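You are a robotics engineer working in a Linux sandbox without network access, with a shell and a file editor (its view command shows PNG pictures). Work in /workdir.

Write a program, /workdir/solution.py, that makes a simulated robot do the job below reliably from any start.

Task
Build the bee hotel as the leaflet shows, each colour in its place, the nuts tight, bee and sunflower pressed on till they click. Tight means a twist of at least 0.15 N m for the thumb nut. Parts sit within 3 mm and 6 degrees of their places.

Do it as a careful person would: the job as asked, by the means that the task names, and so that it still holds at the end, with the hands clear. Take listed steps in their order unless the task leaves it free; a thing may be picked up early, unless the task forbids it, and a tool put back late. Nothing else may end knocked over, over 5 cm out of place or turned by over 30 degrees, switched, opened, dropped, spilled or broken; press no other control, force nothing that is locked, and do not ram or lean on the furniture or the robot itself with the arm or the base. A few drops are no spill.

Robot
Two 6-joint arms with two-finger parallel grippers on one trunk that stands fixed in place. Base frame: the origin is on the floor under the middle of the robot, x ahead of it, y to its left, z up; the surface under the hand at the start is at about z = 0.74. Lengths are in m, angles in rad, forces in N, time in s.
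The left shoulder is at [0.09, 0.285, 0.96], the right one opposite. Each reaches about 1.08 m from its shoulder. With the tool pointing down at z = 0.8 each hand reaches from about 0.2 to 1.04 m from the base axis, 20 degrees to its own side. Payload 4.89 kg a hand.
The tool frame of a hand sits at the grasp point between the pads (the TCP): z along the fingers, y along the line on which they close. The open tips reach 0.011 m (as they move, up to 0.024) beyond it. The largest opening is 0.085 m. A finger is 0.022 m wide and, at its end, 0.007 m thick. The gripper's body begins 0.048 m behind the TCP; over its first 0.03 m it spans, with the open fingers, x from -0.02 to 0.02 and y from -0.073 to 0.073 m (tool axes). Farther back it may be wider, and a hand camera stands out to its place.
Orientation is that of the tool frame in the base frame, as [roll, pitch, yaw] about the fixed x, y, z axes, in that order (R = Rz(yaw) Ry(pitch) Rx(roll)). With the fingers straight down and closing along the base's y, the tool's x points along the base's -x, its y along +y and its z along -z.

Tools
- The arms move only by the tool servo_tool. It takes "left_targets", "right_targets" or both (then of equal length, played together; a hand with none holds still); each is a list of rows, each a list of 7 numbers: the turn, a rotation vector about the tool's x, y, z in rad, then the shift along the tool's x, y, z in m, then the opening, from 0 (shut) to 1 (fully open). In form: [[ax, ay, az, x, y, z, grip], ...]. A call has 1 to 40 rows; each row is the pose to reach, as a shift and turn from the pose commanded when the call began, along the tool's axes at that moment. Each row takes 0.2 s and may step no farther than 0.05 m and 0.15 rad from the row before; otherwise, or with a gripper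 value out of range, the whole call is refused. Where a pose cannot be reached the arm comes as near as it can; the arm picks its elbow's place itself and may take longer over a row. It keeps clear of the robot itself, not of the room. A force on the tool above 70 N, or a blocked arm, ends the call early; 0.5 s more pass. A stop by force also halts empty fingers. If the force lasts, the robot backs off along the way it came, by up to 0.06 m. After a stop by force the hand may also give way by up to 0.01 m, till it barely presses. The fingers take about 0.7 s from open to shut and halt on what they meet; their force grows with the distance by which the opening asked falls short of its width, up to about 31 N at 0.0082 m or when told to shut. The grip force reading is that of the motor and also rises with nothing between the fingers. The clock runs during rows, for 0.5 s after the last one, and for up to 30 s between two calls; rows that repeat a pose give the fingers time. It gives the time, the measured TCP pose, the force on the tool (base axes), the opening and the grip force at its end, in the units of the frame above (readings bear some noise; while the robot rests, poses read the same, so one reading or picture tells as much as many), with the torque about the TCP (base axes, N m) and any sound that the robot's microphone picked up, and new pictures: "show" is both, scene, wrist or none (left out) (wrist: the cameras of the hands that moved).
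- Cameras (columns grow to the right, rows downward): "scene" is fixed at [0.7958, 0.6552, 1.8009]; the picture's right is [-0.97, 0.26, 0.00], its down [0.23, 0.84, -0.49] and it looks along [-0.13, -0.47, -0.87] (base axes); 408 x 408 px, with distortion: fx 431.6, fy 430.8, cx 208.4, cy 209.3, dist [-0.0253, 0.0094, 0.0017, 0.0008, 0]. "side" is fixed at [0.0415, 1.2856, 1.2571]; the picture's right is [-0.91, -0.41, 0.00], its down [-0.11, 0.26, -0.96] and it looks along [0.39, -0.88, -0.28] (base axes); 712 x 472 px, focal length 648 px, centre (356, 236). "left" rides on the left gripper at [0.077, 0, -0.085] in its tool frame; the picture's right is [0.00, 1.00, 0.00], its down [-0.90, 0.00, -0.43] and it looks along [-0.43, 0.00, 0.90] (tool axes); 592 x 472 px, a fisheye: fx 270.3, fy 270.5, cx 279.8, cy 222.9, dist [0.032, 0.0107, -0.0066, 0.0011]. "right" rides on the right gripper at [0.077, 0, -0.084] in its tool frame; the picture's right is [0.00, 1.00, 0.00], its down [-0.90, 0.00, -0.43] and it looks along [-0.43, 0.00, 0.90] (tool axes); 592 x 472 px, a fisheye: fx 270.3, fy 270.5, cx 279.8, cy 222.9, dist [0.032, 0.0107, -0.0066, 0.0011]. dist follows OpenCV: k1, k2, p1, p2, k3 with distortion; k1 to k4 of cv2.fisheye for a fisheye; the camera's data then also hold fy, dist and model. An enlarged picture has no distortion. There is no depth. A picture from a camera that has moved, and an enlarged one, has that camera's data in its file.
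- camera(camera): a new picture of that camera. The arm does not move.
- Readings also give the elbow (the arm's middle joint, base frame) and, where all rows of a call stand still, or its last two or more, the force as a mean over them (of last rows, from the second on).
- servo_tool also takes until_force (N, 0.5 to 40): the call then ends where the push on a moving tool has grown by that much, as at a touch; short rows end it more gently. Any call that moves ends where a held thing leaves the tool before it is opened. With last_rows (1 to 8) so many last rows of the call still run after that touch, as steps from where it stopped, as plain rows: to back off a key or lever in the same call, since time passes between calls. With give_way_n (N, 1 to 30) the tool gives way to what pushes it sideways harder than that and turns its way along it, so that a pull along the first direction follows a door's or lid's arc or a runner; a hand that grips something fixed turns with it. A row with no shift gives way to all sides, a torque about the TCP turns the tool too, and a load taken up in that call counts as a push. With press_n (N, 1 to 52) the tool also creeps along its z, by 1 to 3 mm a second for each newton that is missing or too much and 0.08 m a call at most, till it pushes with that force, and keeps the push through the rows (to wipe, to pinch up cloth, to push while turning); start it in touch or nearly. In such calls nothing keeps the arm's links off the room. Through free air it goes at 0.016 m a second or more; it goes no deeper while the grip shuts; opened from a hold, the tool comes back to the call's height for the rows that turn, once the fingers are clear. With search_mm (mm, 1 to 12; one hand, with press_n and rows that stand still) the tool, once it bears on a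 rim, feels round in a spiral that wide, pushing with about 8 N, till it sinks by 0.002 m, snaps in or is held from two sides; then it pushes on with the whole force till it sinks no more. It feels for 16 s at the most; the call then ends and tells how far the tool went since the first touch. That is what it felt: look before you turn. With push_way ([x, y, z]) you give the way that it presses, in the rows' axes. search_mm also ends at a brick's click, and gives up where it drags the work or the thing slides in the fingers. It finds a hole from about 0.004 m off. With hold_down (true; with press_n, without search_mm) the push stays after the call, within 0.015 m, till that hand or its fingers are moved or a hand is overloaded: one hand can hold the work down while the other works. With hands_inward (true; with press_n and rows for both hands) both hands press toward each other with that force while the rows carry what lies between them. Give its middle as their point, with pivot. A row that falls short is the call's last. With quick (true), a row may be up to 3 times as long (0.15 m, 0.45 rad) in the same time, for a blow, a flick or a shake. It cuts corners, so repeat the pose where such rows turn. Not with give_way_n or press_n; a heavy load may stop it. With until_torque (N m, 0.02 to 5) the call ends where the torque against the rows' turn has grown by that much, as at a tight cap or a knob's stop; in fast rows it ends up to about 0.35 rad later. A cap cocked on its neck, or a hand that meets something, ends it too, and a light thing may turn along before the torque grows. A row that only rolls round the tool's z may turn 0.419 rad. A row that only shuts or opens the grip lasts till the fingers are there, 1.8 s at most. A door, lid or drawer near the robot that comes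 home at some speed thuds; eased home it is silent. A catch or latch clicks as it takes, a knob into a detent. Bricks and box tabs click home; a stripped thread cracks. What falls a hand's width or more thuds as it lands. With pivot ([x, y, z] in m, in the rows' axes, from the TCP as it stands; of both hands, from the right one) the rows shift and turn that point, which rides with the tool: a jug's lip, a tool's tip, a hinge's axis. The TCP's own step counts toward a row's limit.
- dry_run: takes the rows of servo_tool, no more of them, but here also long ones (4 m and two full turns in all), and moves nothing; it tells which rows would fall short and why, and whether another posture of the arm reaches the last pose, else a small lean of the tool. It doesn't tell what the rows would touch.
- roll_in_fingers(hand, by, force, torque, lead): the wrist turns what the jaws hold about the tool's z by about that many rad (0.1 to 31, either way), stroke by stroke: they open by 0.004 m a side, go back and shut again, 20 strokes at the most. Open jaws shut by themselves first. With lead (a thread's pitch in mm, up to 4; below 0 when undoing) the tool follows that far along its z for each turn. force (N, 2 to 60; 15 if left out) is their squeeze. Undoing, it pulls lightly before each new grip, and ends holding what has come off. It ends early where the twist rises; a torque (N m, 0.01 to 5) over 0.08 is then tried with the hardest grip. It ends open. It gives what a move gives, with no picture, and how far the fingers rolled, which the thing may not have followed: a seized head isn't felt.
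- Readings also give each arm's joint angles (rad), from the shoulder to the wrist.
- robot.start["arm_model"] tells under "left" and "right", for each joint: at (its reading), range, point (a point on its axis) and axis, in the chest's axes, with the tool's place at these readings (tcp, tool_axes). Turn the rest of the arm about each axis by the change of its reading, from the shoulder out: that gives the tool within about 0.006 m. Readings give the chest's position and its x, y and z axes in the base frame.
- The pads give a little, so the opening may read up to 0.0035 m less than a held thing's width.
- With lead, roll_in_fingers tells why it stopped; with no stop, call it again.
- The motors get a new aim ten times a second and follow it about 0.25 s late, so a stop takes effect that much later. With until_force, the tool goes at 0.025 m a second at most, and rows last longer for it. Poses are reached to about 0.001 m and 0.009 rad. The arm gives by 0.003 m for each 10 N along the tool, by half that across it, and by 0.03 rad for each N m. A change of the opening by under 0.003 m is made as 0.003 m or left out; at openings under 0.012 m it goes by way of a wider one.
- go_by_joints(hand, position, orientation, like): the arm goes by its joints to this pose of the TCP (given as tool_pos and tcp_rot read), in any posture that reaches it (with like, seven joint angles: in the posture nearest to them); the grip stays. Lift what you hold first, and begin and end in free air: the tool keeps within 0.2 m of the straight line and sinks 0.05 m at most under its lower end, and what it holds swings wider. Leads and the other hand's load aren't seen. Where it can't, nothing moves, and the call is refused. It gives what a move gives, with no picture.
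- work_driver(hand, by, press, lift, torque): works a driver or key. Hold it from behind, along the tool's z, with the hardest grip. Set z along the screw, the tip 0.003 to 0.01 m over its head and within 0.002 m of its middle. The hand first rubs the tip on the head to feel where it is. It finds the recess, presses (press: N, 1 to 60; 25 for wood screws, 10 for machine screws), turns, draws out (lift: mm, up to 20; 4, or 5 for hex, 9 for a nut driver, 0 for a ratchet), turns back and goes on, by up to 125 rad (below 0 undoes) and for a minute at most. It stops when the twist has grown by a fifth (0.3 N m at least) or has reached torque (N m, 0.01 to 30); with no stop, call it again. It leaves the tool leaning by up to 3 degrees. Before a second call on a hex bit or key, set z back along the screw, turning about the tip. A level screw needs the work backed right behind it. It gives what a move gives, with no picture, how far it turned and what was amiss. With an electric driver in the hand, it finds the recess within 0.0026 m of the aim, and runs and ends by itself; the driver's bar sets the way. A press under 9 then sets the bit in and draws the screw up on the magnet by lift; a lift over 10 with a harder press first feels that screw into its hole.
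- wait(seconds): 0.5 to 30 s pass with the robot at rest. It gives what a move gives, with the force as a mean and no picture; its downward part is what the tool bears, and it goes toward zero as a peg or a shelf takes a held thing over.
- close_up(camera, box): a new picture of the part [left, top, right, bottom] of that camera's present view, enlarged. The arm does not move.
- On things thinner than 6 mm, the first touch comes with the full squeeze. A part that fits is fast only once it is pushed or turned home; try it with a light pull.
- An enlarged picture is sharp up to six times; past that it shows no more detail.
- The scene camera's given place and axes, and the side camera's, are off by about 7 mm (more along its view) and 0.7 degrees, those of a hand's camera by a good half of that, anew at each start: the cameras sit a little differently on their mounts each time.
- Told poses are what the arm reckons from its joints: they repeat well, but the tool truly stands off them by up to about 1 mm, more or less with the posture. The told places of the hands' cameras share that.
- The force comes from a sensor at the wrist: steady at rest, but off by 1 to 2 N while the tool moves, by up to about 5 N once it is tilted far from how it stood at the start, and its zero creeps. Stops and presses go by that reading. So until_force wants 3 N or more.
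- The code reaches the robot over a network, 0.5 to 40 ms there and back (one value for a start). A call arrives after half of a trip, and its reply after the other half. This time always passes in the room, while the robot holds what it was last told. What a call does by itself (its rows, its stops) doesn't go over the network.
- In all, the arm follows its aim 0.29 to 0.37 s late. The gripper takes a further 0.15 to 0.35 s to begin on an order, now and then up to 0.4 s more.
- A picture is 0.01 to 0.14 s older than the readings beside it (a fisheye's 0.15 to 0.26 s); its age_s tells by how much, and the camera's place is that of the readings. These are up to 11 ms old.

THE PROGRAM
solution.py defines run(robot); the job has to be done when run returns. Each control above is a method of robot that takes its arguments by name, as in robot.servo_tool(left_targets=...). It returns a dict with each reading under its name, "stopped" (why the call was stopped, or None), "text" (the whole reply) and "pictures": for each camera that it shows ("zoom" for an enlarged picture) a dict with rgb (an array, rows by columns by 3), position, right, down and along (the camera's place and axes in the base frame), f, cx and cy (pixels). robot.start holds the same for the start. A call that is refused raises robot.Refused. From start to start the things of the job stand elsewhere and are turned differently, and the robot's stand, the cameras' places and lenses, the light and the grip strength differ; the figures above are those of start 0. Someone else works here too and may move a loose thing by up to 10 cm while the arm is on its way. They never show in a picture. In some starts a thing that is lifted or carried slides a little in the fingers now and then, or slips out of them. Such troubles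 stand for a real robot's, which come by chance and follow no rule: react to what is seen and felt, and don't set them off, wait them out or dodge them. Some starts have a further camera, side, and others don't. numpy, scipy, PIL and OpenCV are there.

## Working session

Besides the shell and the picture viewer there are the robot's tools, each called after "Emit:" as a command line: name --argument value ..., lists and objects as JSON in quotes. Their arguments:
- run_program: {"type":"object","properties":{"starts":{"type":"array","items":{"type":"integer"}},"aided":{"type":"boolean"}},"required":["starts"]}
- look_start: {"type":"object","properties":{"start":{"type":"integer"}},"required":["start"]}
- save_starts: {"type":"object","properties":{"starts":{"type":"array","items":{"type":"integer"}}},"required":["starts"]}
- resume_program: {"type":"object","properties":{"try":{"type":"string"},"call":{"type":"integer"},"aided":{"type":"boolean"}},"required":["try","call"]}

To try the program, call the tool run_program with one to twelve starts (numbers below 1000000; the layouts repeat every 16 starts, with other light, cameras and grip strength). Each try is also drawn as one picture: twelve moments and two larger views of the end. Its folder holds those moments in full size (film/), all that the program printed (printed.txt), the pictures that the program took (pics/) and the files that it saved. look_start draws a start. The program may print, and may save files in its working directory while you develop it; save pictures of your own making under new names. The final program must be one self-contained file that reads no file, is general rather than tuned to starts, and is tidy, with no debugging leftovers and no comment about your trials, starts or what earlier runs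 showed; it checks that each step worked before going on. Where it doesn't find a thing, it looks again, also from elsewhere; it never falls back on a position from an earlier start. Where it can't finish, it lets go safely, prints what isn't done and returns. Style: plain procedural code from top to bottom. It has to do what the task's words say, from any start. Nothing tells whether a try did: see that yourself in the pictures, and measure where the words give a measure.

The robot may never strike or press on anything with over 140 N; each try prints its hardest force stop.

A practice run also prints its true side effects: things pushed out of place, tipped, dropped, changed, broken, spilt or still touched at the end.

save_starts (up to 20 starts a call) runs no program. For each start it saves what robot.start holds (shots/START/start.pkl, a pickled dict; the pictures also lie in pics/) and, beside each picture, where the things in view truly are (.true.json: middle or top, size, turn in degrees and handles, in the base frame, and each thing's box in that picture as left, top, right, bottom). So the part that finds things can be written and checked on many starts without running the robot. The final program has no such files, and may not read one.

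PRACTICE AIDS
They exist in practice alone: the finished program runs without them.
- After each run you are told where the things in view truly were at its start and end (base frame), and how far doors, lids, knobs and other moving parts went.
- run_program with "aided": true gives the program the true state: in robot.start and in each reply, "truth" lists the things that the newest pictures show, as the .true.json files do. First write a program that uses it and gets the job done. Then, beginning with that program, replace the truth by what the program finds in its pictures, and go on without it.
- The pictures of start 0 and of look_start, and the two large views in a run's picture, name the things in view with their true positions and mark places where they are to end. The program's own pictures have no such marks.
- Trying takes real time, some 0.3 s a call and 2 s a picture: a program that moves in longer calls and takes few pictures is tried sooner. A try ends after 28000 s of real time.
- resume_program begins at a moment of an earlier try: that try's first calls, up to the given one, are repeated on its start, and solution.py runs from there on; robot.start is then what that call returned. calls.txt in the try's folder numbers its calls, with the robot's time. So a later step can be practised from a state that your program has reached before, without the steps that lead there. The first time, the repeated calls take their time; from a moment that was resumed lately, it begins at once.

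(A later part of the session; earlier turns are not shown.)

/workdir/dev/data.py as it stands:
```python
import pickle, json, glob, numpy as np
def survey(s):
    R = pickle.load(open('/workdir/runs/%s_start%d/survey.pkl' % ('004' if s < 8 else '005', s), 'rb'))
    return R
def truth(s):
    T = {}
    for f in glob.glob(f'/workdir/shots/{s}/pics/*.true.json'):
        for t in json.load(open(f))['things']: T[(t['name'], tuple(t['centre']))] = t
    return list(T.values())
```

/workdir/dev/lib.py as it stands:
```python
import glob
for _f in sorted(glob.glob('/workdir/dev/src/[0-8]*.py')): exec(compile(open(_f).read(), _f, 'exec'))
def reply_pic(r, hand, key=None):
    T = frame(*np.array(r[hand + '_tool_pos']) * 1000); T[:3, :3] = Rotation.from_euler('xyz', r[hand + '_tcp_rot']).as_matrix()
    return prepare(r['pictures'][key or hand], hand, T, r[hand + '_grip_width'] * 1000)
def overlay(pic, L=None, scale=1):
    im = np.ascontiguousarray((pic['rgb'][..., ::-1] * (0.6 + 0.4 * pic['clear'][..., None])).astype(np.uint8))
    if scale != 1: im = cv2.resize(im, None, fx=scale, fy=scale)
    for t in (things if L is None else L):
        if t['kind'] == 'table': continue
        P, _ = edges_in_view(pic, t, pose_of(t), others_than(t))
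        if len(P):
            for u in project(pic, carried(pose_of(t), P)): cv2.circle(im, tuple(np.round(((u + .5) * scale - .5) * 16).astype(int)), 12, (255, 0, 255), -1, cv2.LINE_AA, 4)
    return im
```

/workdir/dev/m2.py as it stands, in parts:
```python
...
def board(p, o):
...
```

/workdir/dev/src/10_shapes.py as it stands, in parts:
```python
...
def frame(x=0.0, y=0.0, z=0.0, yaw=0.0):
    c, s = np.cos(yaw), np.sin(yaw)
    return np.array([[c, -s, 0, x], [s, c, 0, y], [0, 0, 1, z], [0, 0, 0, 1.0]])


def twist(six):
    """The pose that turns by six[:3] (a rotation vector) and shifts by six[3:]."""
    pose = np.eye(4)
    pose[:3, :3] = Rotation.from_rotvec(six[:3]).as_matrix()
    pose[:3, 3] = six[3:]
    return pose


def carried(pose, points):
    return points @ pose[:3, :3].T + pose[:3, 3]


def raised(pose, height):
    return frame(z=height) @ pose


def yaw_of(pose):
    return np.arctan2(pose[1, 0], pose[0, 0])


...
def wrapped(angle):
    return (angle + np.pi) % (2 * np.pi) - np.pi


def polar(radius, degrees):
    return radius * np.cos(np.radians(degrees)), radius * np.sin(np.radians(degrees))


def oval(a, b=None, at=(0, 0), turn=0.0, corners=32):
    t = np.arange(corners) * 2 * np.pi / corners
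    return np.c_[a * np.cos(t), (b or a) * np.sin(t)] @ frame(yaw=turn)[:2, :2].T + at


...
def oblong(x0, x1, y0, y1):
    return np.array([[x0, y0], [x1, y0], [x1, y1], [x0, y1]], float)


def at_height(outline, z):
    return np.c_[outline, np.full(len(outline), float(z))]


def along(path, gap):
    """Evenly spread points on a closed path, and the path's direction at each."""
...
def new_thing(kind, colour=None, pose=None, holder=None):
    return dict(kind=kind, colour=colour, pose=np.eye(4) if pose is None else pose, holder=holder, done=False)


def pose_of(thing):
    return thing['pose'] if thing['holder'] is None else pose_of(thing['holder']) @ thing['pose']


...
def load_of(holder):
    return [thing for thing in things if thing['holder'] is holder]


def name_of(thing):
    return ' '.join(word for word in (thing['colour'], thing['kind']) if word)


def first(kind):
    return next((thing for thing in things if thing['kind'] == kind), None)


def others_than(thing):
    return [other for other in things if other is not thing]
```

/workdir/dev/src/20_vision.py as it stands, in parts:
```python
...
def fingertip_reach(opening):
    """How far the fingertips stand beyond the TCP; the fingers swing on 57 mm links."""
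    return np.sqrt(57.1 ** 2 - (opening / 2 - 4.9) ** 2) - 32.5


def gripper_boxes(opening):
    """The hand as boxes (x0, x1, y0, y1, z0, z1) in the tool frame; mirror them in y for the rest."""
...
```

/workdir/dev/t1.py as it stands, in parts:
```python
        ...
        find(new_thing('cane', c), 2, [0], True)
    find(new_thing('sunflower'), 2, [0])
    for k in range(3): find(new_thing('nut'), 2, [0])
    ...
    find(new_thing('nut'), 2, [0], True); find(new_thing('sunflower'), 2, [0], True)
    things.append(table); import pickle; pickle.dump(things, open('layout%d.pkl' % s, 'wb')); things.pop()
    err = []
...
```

```bash
cd /workdir/dev; cat > t2.py <<'E'
exec(open('lib.py').read())
from data import survey, truth
import pickle
tiles=[]
for s in range(16):
    L=pickle.load(open('layout%d.pkl'%s,'rb'))
    zs={t['name'].split()[-1]:t['centre'][2] for t in truth(s)}
    R=survey(s)
    print(s, zs, R[0]['chest position'], R[0]['chest axes'][0])
    im=np.full((430,280,3),255,np.uint8)
    def uv(p): return np.c_[(p[:,0]-300)*0.3,(620-p[:,1])*0.28].round().astype(np.int32)
    for t in L:
        if t['kind']=='table':
            cv2.polylines(im,[uv(carried(t['pose'],at_height(oblong(-400,400,-650,650),0)))],True,(0,0,0)); continue
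        col={'green':(0,150,0),'brown':(20,50,100),'beige':(120,180,220),'yellow':(0,200,240),'white':(200,200,200),None:(150,150,150)}[t['colour']]
        col={'nut':(0,140,255),'bee':(0,0,0),'sunflower':(0,0,255),'rim':(200,160,0),'leaflet':(255,220,220)}.get(t['kind'],col)
        for b in SHAPES[t['kind']]['bodies']:
            cv2.fillConvexPoly(im,cv2.convexHull(uv(carried(pose_of(t),b['corners']))),col)
    for y in (420,-420):
        cv2.polylines(im,[uv(at_height(oval(905,at=(60,y),corners=90),0))],True,(255,0,255))
    cv2.putText(im,str(s),(2,20),0,.7,(0,0,0),2)
    tiles.append(im)
cv2.imwrite('../pics/layouts.png',np.vstack([np.hstack(tiles[i:i+6]+[np.zeros_like(im)]*(6-len(tiles[i:i+6]))) for i in (0,6,12)]))
E
python3 t2.py
```

```text
0 {'board': 0.785, 'cane': 0.767, 'slat': 0.781, 'rim': 0.747, 'nut': 0.747} [-0.0, 0.0002, 0.9601] [1.0, -0.0001, 0.0]
1 {'board': 0.785, 'cane': 0.767, 'slat': 0.781, 'rim': 0.747, 'nut': 0.747} [-0.0001, 0.0001, 0.96] [1.0, 0.0, 0.0001]
2 {'board': 0.785, 'cane': 0.767, 'slat': 0.781, 'rim': 0.747, 'nut': 0.747} [0.0001, -0.0, 0.9599] [1.0, 0.0, 0.0]
3 {'board': 0.785, 'cane': 0.767, 'slat': 0.781, 'rim': 0.747, 'nut': 0.747} [0.0, 0.0001, 0.9599] [1.0, 0.0, 0.0]
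4 {'board': 0.785, 'cane': 0.767, 'slat': 0.781, 'rim': 0.747, 'nut': 0.747} [-0.0002, 0.0, 0.96] [1.0, 0.0, 0.0]
5 {'board': 0.785, 'cane': 0.767, 'slat': 0.781, 'rim': 0.747, 'nut': 0.747} [-0.0001, -0.0001, 0.9601] [1.0, 0.0, 0.0001]
6 {'board': 0.785, 'cane': 0.767, 'slat': 0.781, 'rim': 0.747, 'nut': 0.747} [0.0, 0.0001, 0.9598] [1.0, 0.0, 0.0]
7 {'board': 0.785, 'cane': 0.767, 'slat': 0.781, 'rim': 0.747, 'nut': 0.747} [-0.0001, 0.0002, 0.96] [1.0, 0.0, 0.0001]
8 {'board': 0.785, 'cane': 0.767, 'slat': 0.781, 'rim': 0.747, 'nut': 0.747} [-0.0001, -0.0001, 0.9601] [1.0, 0.0, 0.0001]
9 {'board': 0.785, 'cane': 0.767, 'slat': 0.781, 'rim': 0.747, 'nut': 0.747} [-0.0001, -0.0001, 0.9601] [1.0, 0.0, 0.0]
10 {'board': 0.785, 'cane': 0.767, 'slat': 0.781, 'rim': 0.747, 'nut': 0.747} [0.0002, -0.0, 0.9599] [1.0, -0.0001, 0.0]
11 {'board': 0.785, 'cane': 0.767, 'slat': 0.781, 'rim': 0.747, 'nut': 0.747} [0.0002, 0.0002, 0.96] [1.0, 0.0, 0.0]
12 {'board': 0.785, 'cane': 0.767, 'slat': 0.781, 'rim': 0.747, 'nut': 0.747} [-0.0001, 0.0, 0.96] [1.0, 0.0, 0.0]
13 {'board': 0.785, 'cane': 0.767, 'slat': 0.781, 'rim': 0.747, 'nut': 0.747} [-0.0001, 0.0001, 0.96] [1.0, 0.0, 0.0]
14 {'board': 0.785, 'cane': 0.767, 'slat': 0.781, 'rim': 0.747, 'nut': 0.747} [0.0, 0.0002, 0.9601] [1.0, 0.0001, 0.0]
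15 {'board': 0.785, 'cane': 0.767, 'slat': 0.781, 'rim': 0.747, 'nut': 0.747} [0.0002, -0.0, 0.9599] [1.0, 0.0, 0.0]
```

View /workdir/pics/layouts.png

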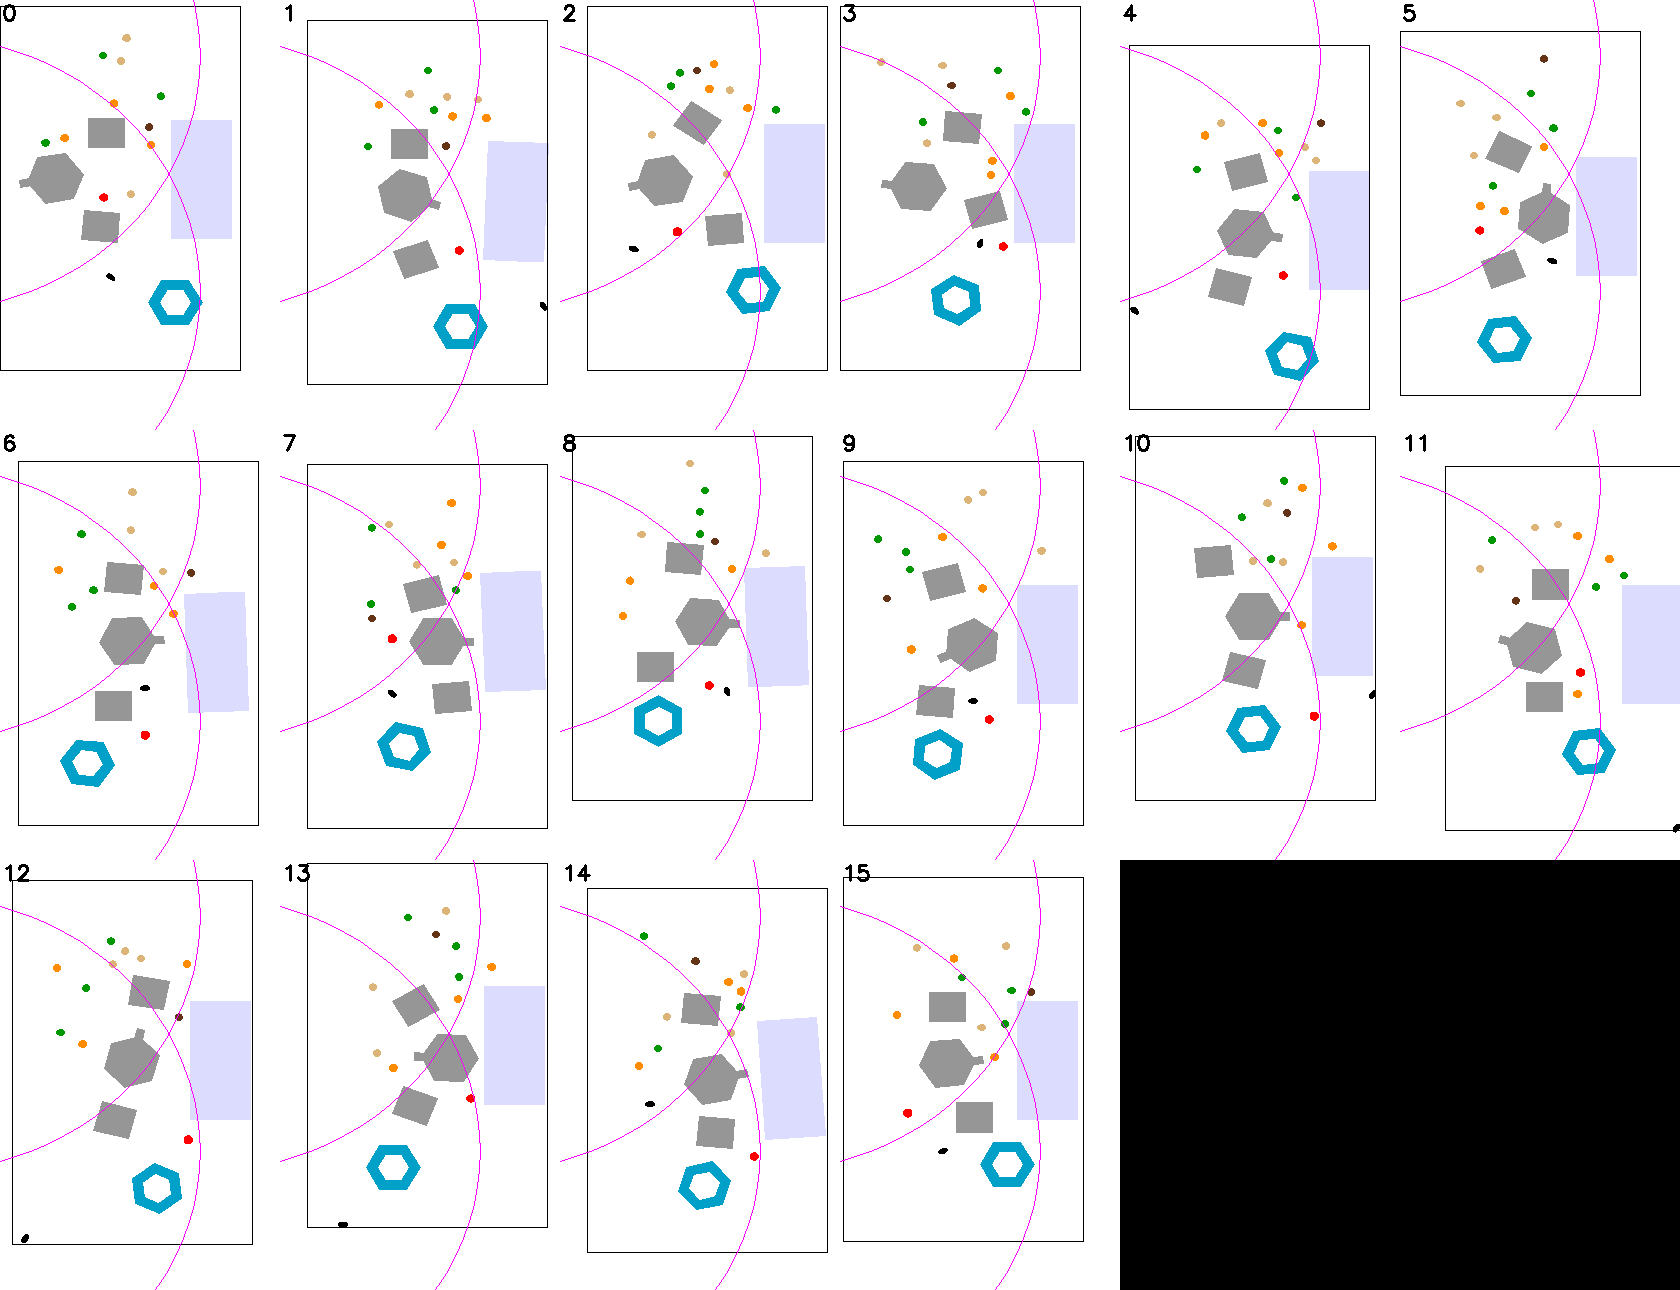

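```bash
cd /workdir/dev; cat > src/30_arms.py <<'E'
# ---------------------------------------------------------------- the arms

FULL_OPENING = 85.0
LONGEST_STRETCH = 806.0      # from the shoulder to the end of the forearm
WIDEST_ROLL = 2.9
CARRY_HEIGHT = 108.0         # of whatever hangs lowest, above the table

link = {}
hands = {hand: dict(new_thing('hand'), asked=FULL_OPENING) for hand in HANDS}


class Trouble(Exception):
    """A step did not work; the message says how."""


def take_readings(reply):
    for hand, state in hands.items():
        if hand + '_tool_pos' in reply:
            state['pose'] = frame(*np.array(reply[hand + '_tool_pos']) * 1000)
            state['pose'][:3, :3] = Rotation.from_euler('xyz', reply[hand + '_tcp_rot']).as_matrix()
            state['opening'] = reply[hand + '_grip_width'] * 1000
            state['force'] = np.array(reply[hand + '_ft_force'])


def call(control, **arguments):
    try:
        reply = getattr(link['robot'], control)(**arguments)
    except link['robot'].Refused as refusal:
        raise Trouble(f'{control} was refused: {refusal}')
    take_readings(reply)
    return reply


def tool_of(hand):
    return hands[hand]['pose']


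def other_hand(hand):
    return HANDS[1 - HANDS.index(hand)]


def pointing_down(yaw=0.0, tilt=0.0):
    """The tool's axes with the fingers down, then tilted about the line on which they close."""
    return frame(yaw=yaw) @ twist([0, np.pi - tilt, 0, 0, 0, 0])


def posture(hand, tool):
    """The arm's pan and stretch, the wrist's roll, and the middles of the two wrist housings."""
    side = 1 if hand == 'left' else -1
    shoulder = hands[hand]['shoulder']
    wrist = tool[:3, 3] - 242 * tool[:3, 2] - shoulder
    pan = np.arctan2(wrist[1], wrist[0]) + side * np.arcsin(min(1.0, 134 / norm(wrist[:2])))
    across = np.array([-np.sin(pan), np.cos(pan), 0])
    ahead = np.cross(tool[:3, 2], across)
    ahead /= norm(ahead)
    housings = np.array([wrist - 100 * ahead, wrist - 100 * ahead + side * 134 * across])
    roll = np.arctan2(-tool[:3, 1] @ ahead, tool[:3, 1] @ np.cross(ahead, tool[:3, 2]))
    return pan, norm(housings[1]), roll, housings + shoulder


def reaches(hand, tool, spare=0.0):
    pan, stretch, roll, _ = posture(hand, tool)
    return 190 < stretch < LONGEST_STRETCH - spare and abs(roll) < WIDEST_ROLL - spare / 40 and abs(pan) < 1.25


def between(hand, start, goal, step):
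    """Poses on a straight way, turning the way round that keeps the wrist within its range."""
    ends = []
    for pose in (start, goal):
        axis = np.cross(-UP, pose[:3, 2])
        lean = axis / (norm(axis) + 1e-12) * np.arccos(np.clip(-pose[2, 2], -1, 1))
        yaw = yaw_of(twist([*-lean, 0, 0, 0]) @ pose @ inv(pointing_down()))
        pan, _, roll, _ = posture(hand, pose)
        ends.append(np.r_[lean, pose[:3, 3], pan + roll + wrapped(yaw - pan - roll)])
    change = ends[1] - ends[0]
    count = int(max(norm(change[3:6]) / step, (norm(change[:3]) + abs(change[6])) / 0.13)) + 1
    return [twist(e[:6]) @ pointing_down(e[6]) for e in np.linspace(ends[0], ends[1], count + 1)[1:]]


def play(hand, poses, **options):
    """Runs the tool through these poses, a row for each, in as many calls as that takes."""
    while True:
        rows = []
        for pose in poses[:40]:
            change = inv(tool_of(hand)) @ pose
            turn = Rotation.from_matrix(change[:3, :3]).as_rotvec()
            if norm(turn) > 2.7:
                break
            rows.append([*map(float, turn), *map(float, change[:3, 3] / 1000), hands[hand]['asked'] / FULL_OPENING])
        reply = call('servo_tool', **{hand + '_targets': rows}, **options)
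        poses = poses[len(rows):]
        if reply['stopped'] or not poses:
            return reply


def move(hand, goal, step=40.0, **options):
    return play(hand, between(hand, tool_of(hand), goal, step) + [goal] * 2, **options)


def set_opening(hand, opening):
    hands[hand]['asked'] = float(np.clip(opening, 0, FULL_OPENING))
    return play(hand, [tool_of(hand)] * 2)


# ---------------------------------------------------------------- keeping clear

def points_of(some_things):
    return np.vstack([np.zeros((0, 3))] + [carried(pose_of(thing), one['points'])
                                           for thing in some_things for one in SHAPES[thing['kind']]['bodies']])


def resting_things():
    return [thing for thing in things if all(thing['holder'] is not state for state in hands.values())]


def boxes_with_load(hand):
    """The hand's boxes, and one around what it holds."""
    boxes = gripper_boxes(max(hands[hand]['opening'], hands[hand]['asked']))
    for thing in load_of(hands[hand]):
        corners = carried(thing['pose'], np.vstack([one['corners'] for one in SHAPES[thing['kind']]['bodies']]))
        corners[:, 1] = abs(corners[:, 1])
        boxes = np.vstack([boxes, np.c_[corners.min(0) * [1, 0, 1], corners.max(0)].ravel()])
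    return boxes


def corners_of(tool, boxes):
    return carried(tool, np.vstack([boxes[:, [i, 3, k]] * [1, side, 1] for i in (0, 1) for k in (4, 5) for side in (1, -1)]))


def clearance(hand, tool, boxes, points):
    """The least gap, up to 40 mm, from the hand and wrist to these points, the table top and the walls."""
    local = carried(inv(tool), points)
    local = local[(norm(local[:, :2], axis=1) < 170) & (local[:, 2] < boxes[:, 5].max() + 40)]
    local[:, 1] = abs(local[:, 1])
    gaps = [norm(np.maximum(boxes[:, None, ::2] - local, local - boxes[:, None, 1::2]).clip(0), axis=2).min(initial=40)]
    gaps.append(corners_of(tool, boxes[3:10])[:, 2].min() - table_height[hand])
    housings = posture(hand, tool)[3]
    tall = points[points[:, 2] > housings[:, 2].min() - 110]
    gaps.append(norm(tall - housings[:, None], axis=2).min(initial=200) - 68)
    if first('table'):
        walls = first('table')['pose'][:2, 3] * [1, -1] + [400, 650]
        gaps.append((walls - corners_of(tool, boxes)[:, :2] * [1, -1]).min())
        gaps.append((walls - housings[:, :2] * [1, -1]).min() - 68)
    return min(gaps)


def at_carry_height(hand, tool, boxes, height=CARRY_HEIGHT):
    return raised(tool, max(0.0, table_height[hand] + height - corners_of(tool, boxes)[:, 2].min()))


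def way_to(hand, goal):
    """Poses that lead up, over the things on the table, and down to the goal."""
    start, boxes, points = tool_of(hand), boxes_with_load(hand), points_of(resting_things())
    best = -np.inf, None
    for height, pull in ((0, 0), (0, 60), (0, 140), (50, 0), (50, 140), (170, 0), (170, 220)):
        ends = [at_carry_height(hand, pose, boxes) for pose in (start, goal)]
        vias = [at_carry_height(hand, pose, boxes, CARRY_HEIGHT + height) for pose in ends]
        for via in vias:
            inward = hands[hand]['shoulder'][:2] - via[:2, 3]
            via[:2, 3] += inward / norm(inward) * min(pull, max(0.0, norm(inward) - 480))
        stops = [ends[0], *vias, ends[1]] if height or pull else ends
        across = [pose for a, b in zip(stops, stops[1:]) for pose in between(hand, a, b, 40)]
        if all(reaches(hand, pose, -5) for pose in across):
            gap = min(clearance(hand, pose, boxes, points) for pose in across)
            if gap > best[0]:
                best = gap, between(hand, start, ends[0], 30) + [ends[0]] + across + between(hand, ends[1], goal, 30)
            if gap > 14:
                break
    if best[0] < 3:
        raise Trouble(f'the {hand} hand has no clear way')
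    return best[1]


def travel(hand, goal, opening=None):
    """Takes a hand to a pose in free air, after the other one has made room."""
    if norm(tool_of(other_hand(hand))[:3, 3] - rest_pose(other_hand(hand))[:3, 3]) > 30:
        park(other_hand(hand))
    if opening is not None:
        hands[hand]['asked'] = opening
    reply = play(hand, way_to(hand, goal) + [goal] * 2)
    if reply['stopped'] or norm(tool_of(hand)[:3, 3] - goal[:3, 3]) > 8:
        raise Trouble(f'the {hand} hand was held up on its way: {reply["stopped"]}')


def rest_pose(hand):
    return frame(440, 450 if hand == 'left' else -450, 1050) @ pointing_down()


def park(hand):
    play(hand, way_to(hand, rest_pose(hand)))


E
cat > src/40_plan.py <<'E'
# ---------------------------------------------------------------- planning a grasp

# width: between the pads.  tips: height of the fingertips on the part.  spare: extra opening to take it.
# seats: frames on the part whose y the fingers close along.  turns: that leave the part looking the same.
ALL_ROUND = np.radians(range(0, 360, 15))
GRIPS = {
    'cane': dict(width=23.6, tips=39.0, spare=14, seats=[frame(yaw=a) for a in ALL_ROUND], turns=ALL_ROUND),
    'slat': dict(width=10.0, tips=46.0, spare=11, seats=[frame(), frame(yaw=np.pi)], turns=[0]),
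    'rim': dict(width=32.0, tips=1.8, spare=14, turns=[0],
                seats=[frame(*polar(62, a), 0, np.radians(a + b)) for a in range(0, 360, 60) for b in (90, -90)]),
    'nut': dict(width=25.8, tips=3.5, spare=12, seats=[frame(yaw=a) for a in ALL_ROUND], turns=ALL_ROUND),
    'sunflower': dict(width=15.0, tips=5.0, spare=12, seats=[frame(yaw=a) for a in np.radians(range(0, 360, 18))],
                      turns=np.radians(range(0, 360, 36))),
    'bee': dict(width=16.8, tips=2.0, spare=12, seats=[frame(), frame(yaw=np.pi)], turns=[0]),
}
TILTS = (0.0, 0.15, -0.15, 0.3, -0.3, 0.45, -0.45, 0.6, -0.6, 0.75, -0.75)
HOVER = 45.0                 # the fingertips' height over a part while the camera looks at it


def grasp_at(kind, seat, tilt):
    """The tool's pose in the part's frame, with the lowest corner of a pad at the height meant for the tips."""
    grip = GRIPS[kind]
    pivot = grip['tips'] + 6 * np.cos(tilt) + 11 * abs(np.sin(tilt))
    return seat @ frame(z=pivot) @ pointing_down(0, tilt) @ frame(z=6 - fingertip_reach(grip['width']))


def cost_at(hand, tool, opening, points, rise):
    """How awkward a pose, and the way up from it, is: infinite where it is out of reach or too tight."""
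    if not (reaches(hand, tool, 3) and reaches(hand, raised(tool, rise), 3)):
        return np.inf
    gap = clearance(hand, tool, gripper_boxes(opening), points)
    _, stretch, roll, _ = posture(hand, tool)
    if gap < 1.0:
        return np.inf
    return 10 / gap + (roll / 3) ** 4 + (stretch / LONGEST_STRETCH) ** 30


def cheapest_plan(thing, targets, hands_allowed, tilts):
    """The best hand and grasp to bring a part to one of the target poses, and the turn that it gets there."""
    kind, grip, start = thing['kind'], GRIPS[thing['kind']], pose_of(thing)
    points = points_of([other for other in resting_things() if other is not thing])
    middle = first('board')['pose'][:3, 3]
    best = dict(cost=np.inf)
    for tilt in tilts:
        for hand in hands_allowed:
            known = {}
            for seat in grip['seats']:
                grasp = grasp_at(kind, seat, tilt)
                taking = 8 * abs(tilt)
                if taking < best['cost']:
                    taking += cost_at(hand, start @ grasp, grip['width'] + grip['spare'], points, CARRY_HEIGHT)
                for target in targets if taking < best['cost'] else ():
                    for turn in grip['turns']:
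                        tool = target @ frame(yaw=turn) @ grasp
                        key = tuple(tool.round(3).ravel() + 0.0)
                        if key not in known:
                            outward = (tool[:2, 3] - middle[:2]) @ tool[:2, 0] / max(30, norm(tool[:2, 3] - middle[:2]))
                            known[key] = 0.3 * (1 - outward) + cost_at(
                                hand, raised(tool, release_height(thing)), grip['width'] + 7, points,
                                table_height[hand] + CARRY_HEIGHT - target[2, 3])
                        if taking + known[key] < best['cost']:
                            best = dict(cost=taking + known[key], hand=hand, grasp=grasp, tilt=tilt,
                                        target=target @ frame(yaw=turn))
    return best


def release_height(thing):
    """Green canes go between others, so the fingers stay above those and let them slide the last bit."""
    return 56.8 - GRIPS['cane']['tips'] if thing['colour'] == 'green' else 0.0


def free_spots(thing):
    """Poses on the table, within easy reach of both hands if possible, with room all round."""
    points = points_of(others_than(thing))[::3, :2]
    table = first('table')['pose']
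    size = norm(points_of([dict(thing, holder=None, pose=np.eye(4))])[:, :2], axis=1).max()
    spots = []
    for x in np.arange(-400 + size + 50, 200, 25) + table[0, 3]:
        for y in np.arange(-300, 301, 25):
            room = norm(points - [x, y], axis=1).min() - size
            farthest = max(norm(state['shoulder'][:2] - [x, y]) for state in hands.values())
            if room > 25 and x > 380:
                spots.append((min(room, 80) - max(0.0, farthest - 820), x, y))
    return [frame(x, y, table[2, 3], yaw_of(pose_of(thing))) for _, x, y in sorted(spots, reverse=True)[:3]]


def plan_for(thing, target):
    """A plan that fits the part straight away, or else one that sets it down within better reach."""
    plan = cheapest_plan(thing, [target], HANDS, TILTS[:1] if thing['kind'] == 'nut' else TILTS[:7])
    if plan['cost'] < 12:
        return dict(plan, final=True)
    relay = cheapest_plan(thing, free_spots(thing), HANDS, TILTS)
    if thing.get('relayed') and plan['cost'] < np.inf or relay['cost'] == np.inf:
        if plan['cost'] == np.inf:
            raise Trouble(f'no hand can get at the {name_of(thing)}')
        return dict(plan, final=True)
    return dict(relay, final=False)


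E
cat > src/45_leaflet.py <<'E'
# ---------------------------------------------------------------- what the leaflet shows

CANE_FLOOR, GROOVE_FLOOR = 16.0, 6.0
RIM_SEAT = GROOVE_FLOOR + 66
RIM_TOP = RIM_SEAT + 9

# In the leaflet's order: the kind and colour of each part, and its place in the board's frame.
STEPS = (
    [('cane', 'brown', frame(0, 0, CANE_FLOOR))]
    + [('cane', colour, frame(*polar(29, first_angle + a), CANE_FLOOR))
       for colour, first_angle in (('beige', 0), ('green', 60)) for a in (0, 120, 240)]
    + [('slat', colour, frame(*polar(65.5, first_angle + a), GROOVE_FLOOR, np.radians(first_angle + a + 90)))
       for colour, first_angle in (('yellow', 0), ('white', 60)) for a in (0, 120, 240)]
    + [('rim', None, frame(0, 0, RIM_SEAT))]
    + [('nut', None, frame(*stud, RIM_TOP)) for stud in STUDS]
    + [('sunflower', None, frame(*PEGS[1], RIM_TOP)), ('bee', None, frame(*PEGS[0], RIM_TOP))])


E
cat > t3.py <<'E'
exec(open('lib.py').read())
import pickle, sys, time
hands['left']['shoulder']=np.array([60,420,960.]); hands['right']['shoulder']=np.array([60,-420,960.])
for s in map(int, sys.argv[1:]):
    t0=time.time()
    things[:]=pickle.load(open('layout%d.pkl'%s,'rb')); board=first('board'); out=[]
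    for kind,colour,place in STEPS:
        t=[t for t in things if t['kind']==kind and t['colour']==colour and t['holder'] is not board][0]
        txt=(colour or kind)[:3]+':'
        try:
            for k in range(3):
                p=plan_for(t, board['pose']@place)
                txt+='%s%s(%.0f)'%(p['hand'][0].upper(), '%+.2f'%p['tilt'] if p['tilt'] else '', p['cost'])
                if p['final']: break
                t['holder']=None; t['pose']=p['target']; t['relayed']=True; txt+='>'
        except Trouble as e: txt+='FAIL'
        t['holder']=board; t['pose']=place; out.append(txt)
    print(s,'%.0fs'%(time.time()-t0),' '.join(out), flush=True)
E
(python3 t3.py 0 1 2 3 4 5 6 7 > /tmp/a.txt 2>&1 &  python3 t3.py 8 9 10 11 12 13 14 15 > /tmp/b.txt 2>&1; wait); cat /tmp/a.txt /tmp/b.txt
```

```text
0 8s bro:L(2) bei:L(1) bei:L(1) bei:R(2) gre:L(3) gre:R(3) gre:L(3) yel:R(4) yel:L(4) yel:L(4) whi:R(4) whi:L(4) whi:R(4) rim:R(3) nut:L(3) nut:R(3) nut:L(3) sun:R(2) bee:R(5)
1 6s bro:L(2) bei:L(2) bei:L(2) bei:L-0.15(3) gre:L(3) gre:L(3) gre:R(3) yel:L(4) yel:R(4) yel:L(4) whi:R(4) whi:R(4) whi:R(4) rim:R(3) nut:R(3) nut:L(3) nut:L+0.30(3)>R(3) sun:R(3) bee:FAIL
2 5s bro:L(2) bei:L(1) bei:R(1) bei:L+0.15(3) gre:L(3) gre:L(3) gre:L+0.45(6) yel:L(4) yel:L(4) yel:L(4) whi:R(4) whi:R(4) whi:R(4) rim:R(3) nut:L(3) nut:L(3) nut:L(3) sun:R(2) bee:L(5)
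3 5s bro:L(2) bei:L(1) bei:L(1) bei:R(2) gre:L(3) gre:L(3) gre:L+0.15(4) yel:R(4) yel:L(4) yel:L(4) whi:R(4) whi:R(4) whi:R(4) rim:R(3) nut:L(3) nut:L(3) nut:L(3) sun:R(2) bee:R(5)
4 5s bro:L+0.30(4) bei:R(1) bei:L+0.30(6) bei:L+0.30(6) gre:R(3) gre:R+0.15(3) gre:L+0.15(4) yel:R(4) yel:R(4) yel:R(4) whi:R(4) whi:R(4) whi:R(4) rim:R(3) nut:L(1)>R(3) nut:L(3) nut:R(3) sun:R(2) bee:R-0.15(6)
5 6s bro:L+0.15(3) bei:R(2) bei:R(2) bei:R(1) gre:L+0.15(5) gre:L+0.15(3) gre:R(3) yel:R(4) yel:R(4) yel:R(4) whi:R(4) whi:R(4) whi:R(4) rim:R(3) nut:R(3) nut:R(3) nut:R(3) sun:R(2) bee:R(7)
6 6s bro:L+0.15(3) bei:L(2) bei:L(2) bei:L(2) gre:R(3) gre:R(3) gre:R(3) yel:R(4) yel:R(4) yel:L(4) whi:R(4) whi:R(4) whi:R(4) rim:R(3) nut:R(3) nut:L(3) nut:R+0.15(2)>R(3) sun:R(2) bee:R(5)
7 7s bro:R(2) bei:R+0.15(4) bei:R+0.15(3) bei:L+0.15(3) gre:R(3) gre:R(3) gre:R+0.30(4) yel:R(4) yel:R(5) yel:L(4) whi:R(4) whi:R(4) whi:R(4) rim:R(3) nut:L(1)>R(3) nut:L(3) nut:L+0.15(2)>R(3) sun:R(3) bee:R(5)
8 6s bro:L(2) bei:R(1) bei:L(2) bei:L+0.30(5) gre:L-0.15(5) gre:L(3) gre:L(3) yel:R(5) yel:R(5) yel:L(4) whi:R(4) whi:R(4) whi:R(4) rim:R(3) nut:L(1)>R(3) nut:L(3) nut:R(3) sun:R(2) bee:R(5)
9 5s bro:R(2) bei:L(2) bei:L(2) bei:L+0.30(4) gre:R(3) gre:R(3) gre:R(3) yel:R(4) yel:R(4) yel:R(4) whi:R(4) whi:R(4) whi:R(4) rim:R(3) nut:L(3) nut:R(3) nut:R(3) sun:R(2) bee:R(5)
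10 5s bro:L(2) bei:L(2) bei:L(2) bei:L(2) gre:L(3) gre:L(3) gre:L(3) yel:L(4) yel:R(4) yel:R(4) whi:R(4) whi:R(4) whi:R(4) rim:R(3) nut:L(3) nut:R+0.15(2)>L(3) nut:L+0.45(5)>R(3) sun:R(3) bee:FAIL
11 6s bro:R(2) bei:L(2) bei:R(1) bei:L+0.15(3) gre:R(3) gre:L+0.30(6) gre:L+0.60(6)>R(3) yel:R(4) yel:L(4) yel:R-0.30(7) whi:R(4) whi:R(4) whi:R(4) rim:R(3) nut:L(3) nut:L+0.30(3)>R(3) nut:R(3) sun:R(2) bee:FAIL
12 5s bro:L+0.15(3) bei:L(2) bei:L(1) bei:L(2) gre:L(3) gre:L(3) gre:R(3) yel:R+0.15(6) yel:L(4) yel:L(4) whi:R(4) whi:R(4) whi:R(4) rim:R(3) nut:L(3) nut:L(3) nut:R(3) sun:R(2) bee:FAIL
13 8s bro:L+0.30(4) bei:L+0.45(7) bei:R(2) bei:R(2) gre:L+0.15(4) gre:L+0.30(6) gre:L+0.30(6) yel:R+0.15(6) yel:R(4) yel:L(1)>R+0.15(5) whi:R(4) whi:R(4) whi:R(1)>R(1)>R(1)> rim:R(3) nut:L+0.30(3)>R(3) nut:L(1)>R(3) nut:R(1)>L(1)>L(1)> sun:R(3) bee:FAIL
14 6s bro:L+0.30(4) bei:L+0.45(6) bei:R(2) bei:R-0.15(3) gre:R+0.15(4) gre:L+0.30(4) gre:R(3) yel:R(5) yel:R(4) yel:L(4) whi:R(4) whi:R(4) whi:R(4) rim:R(3) nut:L(1)>R(3) nut:L(3) nut:R(3) sun:R(3) bee:R(5)
15 6s bro:L+0.15(4) bei:L(2) bei:L(2) bei:L(1) gre:L(3) gre:L(3) gre:L(3) yel:L(4) yel:R(4) yel:R(4) whi:R(4) whi:R(4) whi:R(4) rim:R(3) nut:L(3) nut:L(3) nut:R(3) sun:L(2) bee:R(5)
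```

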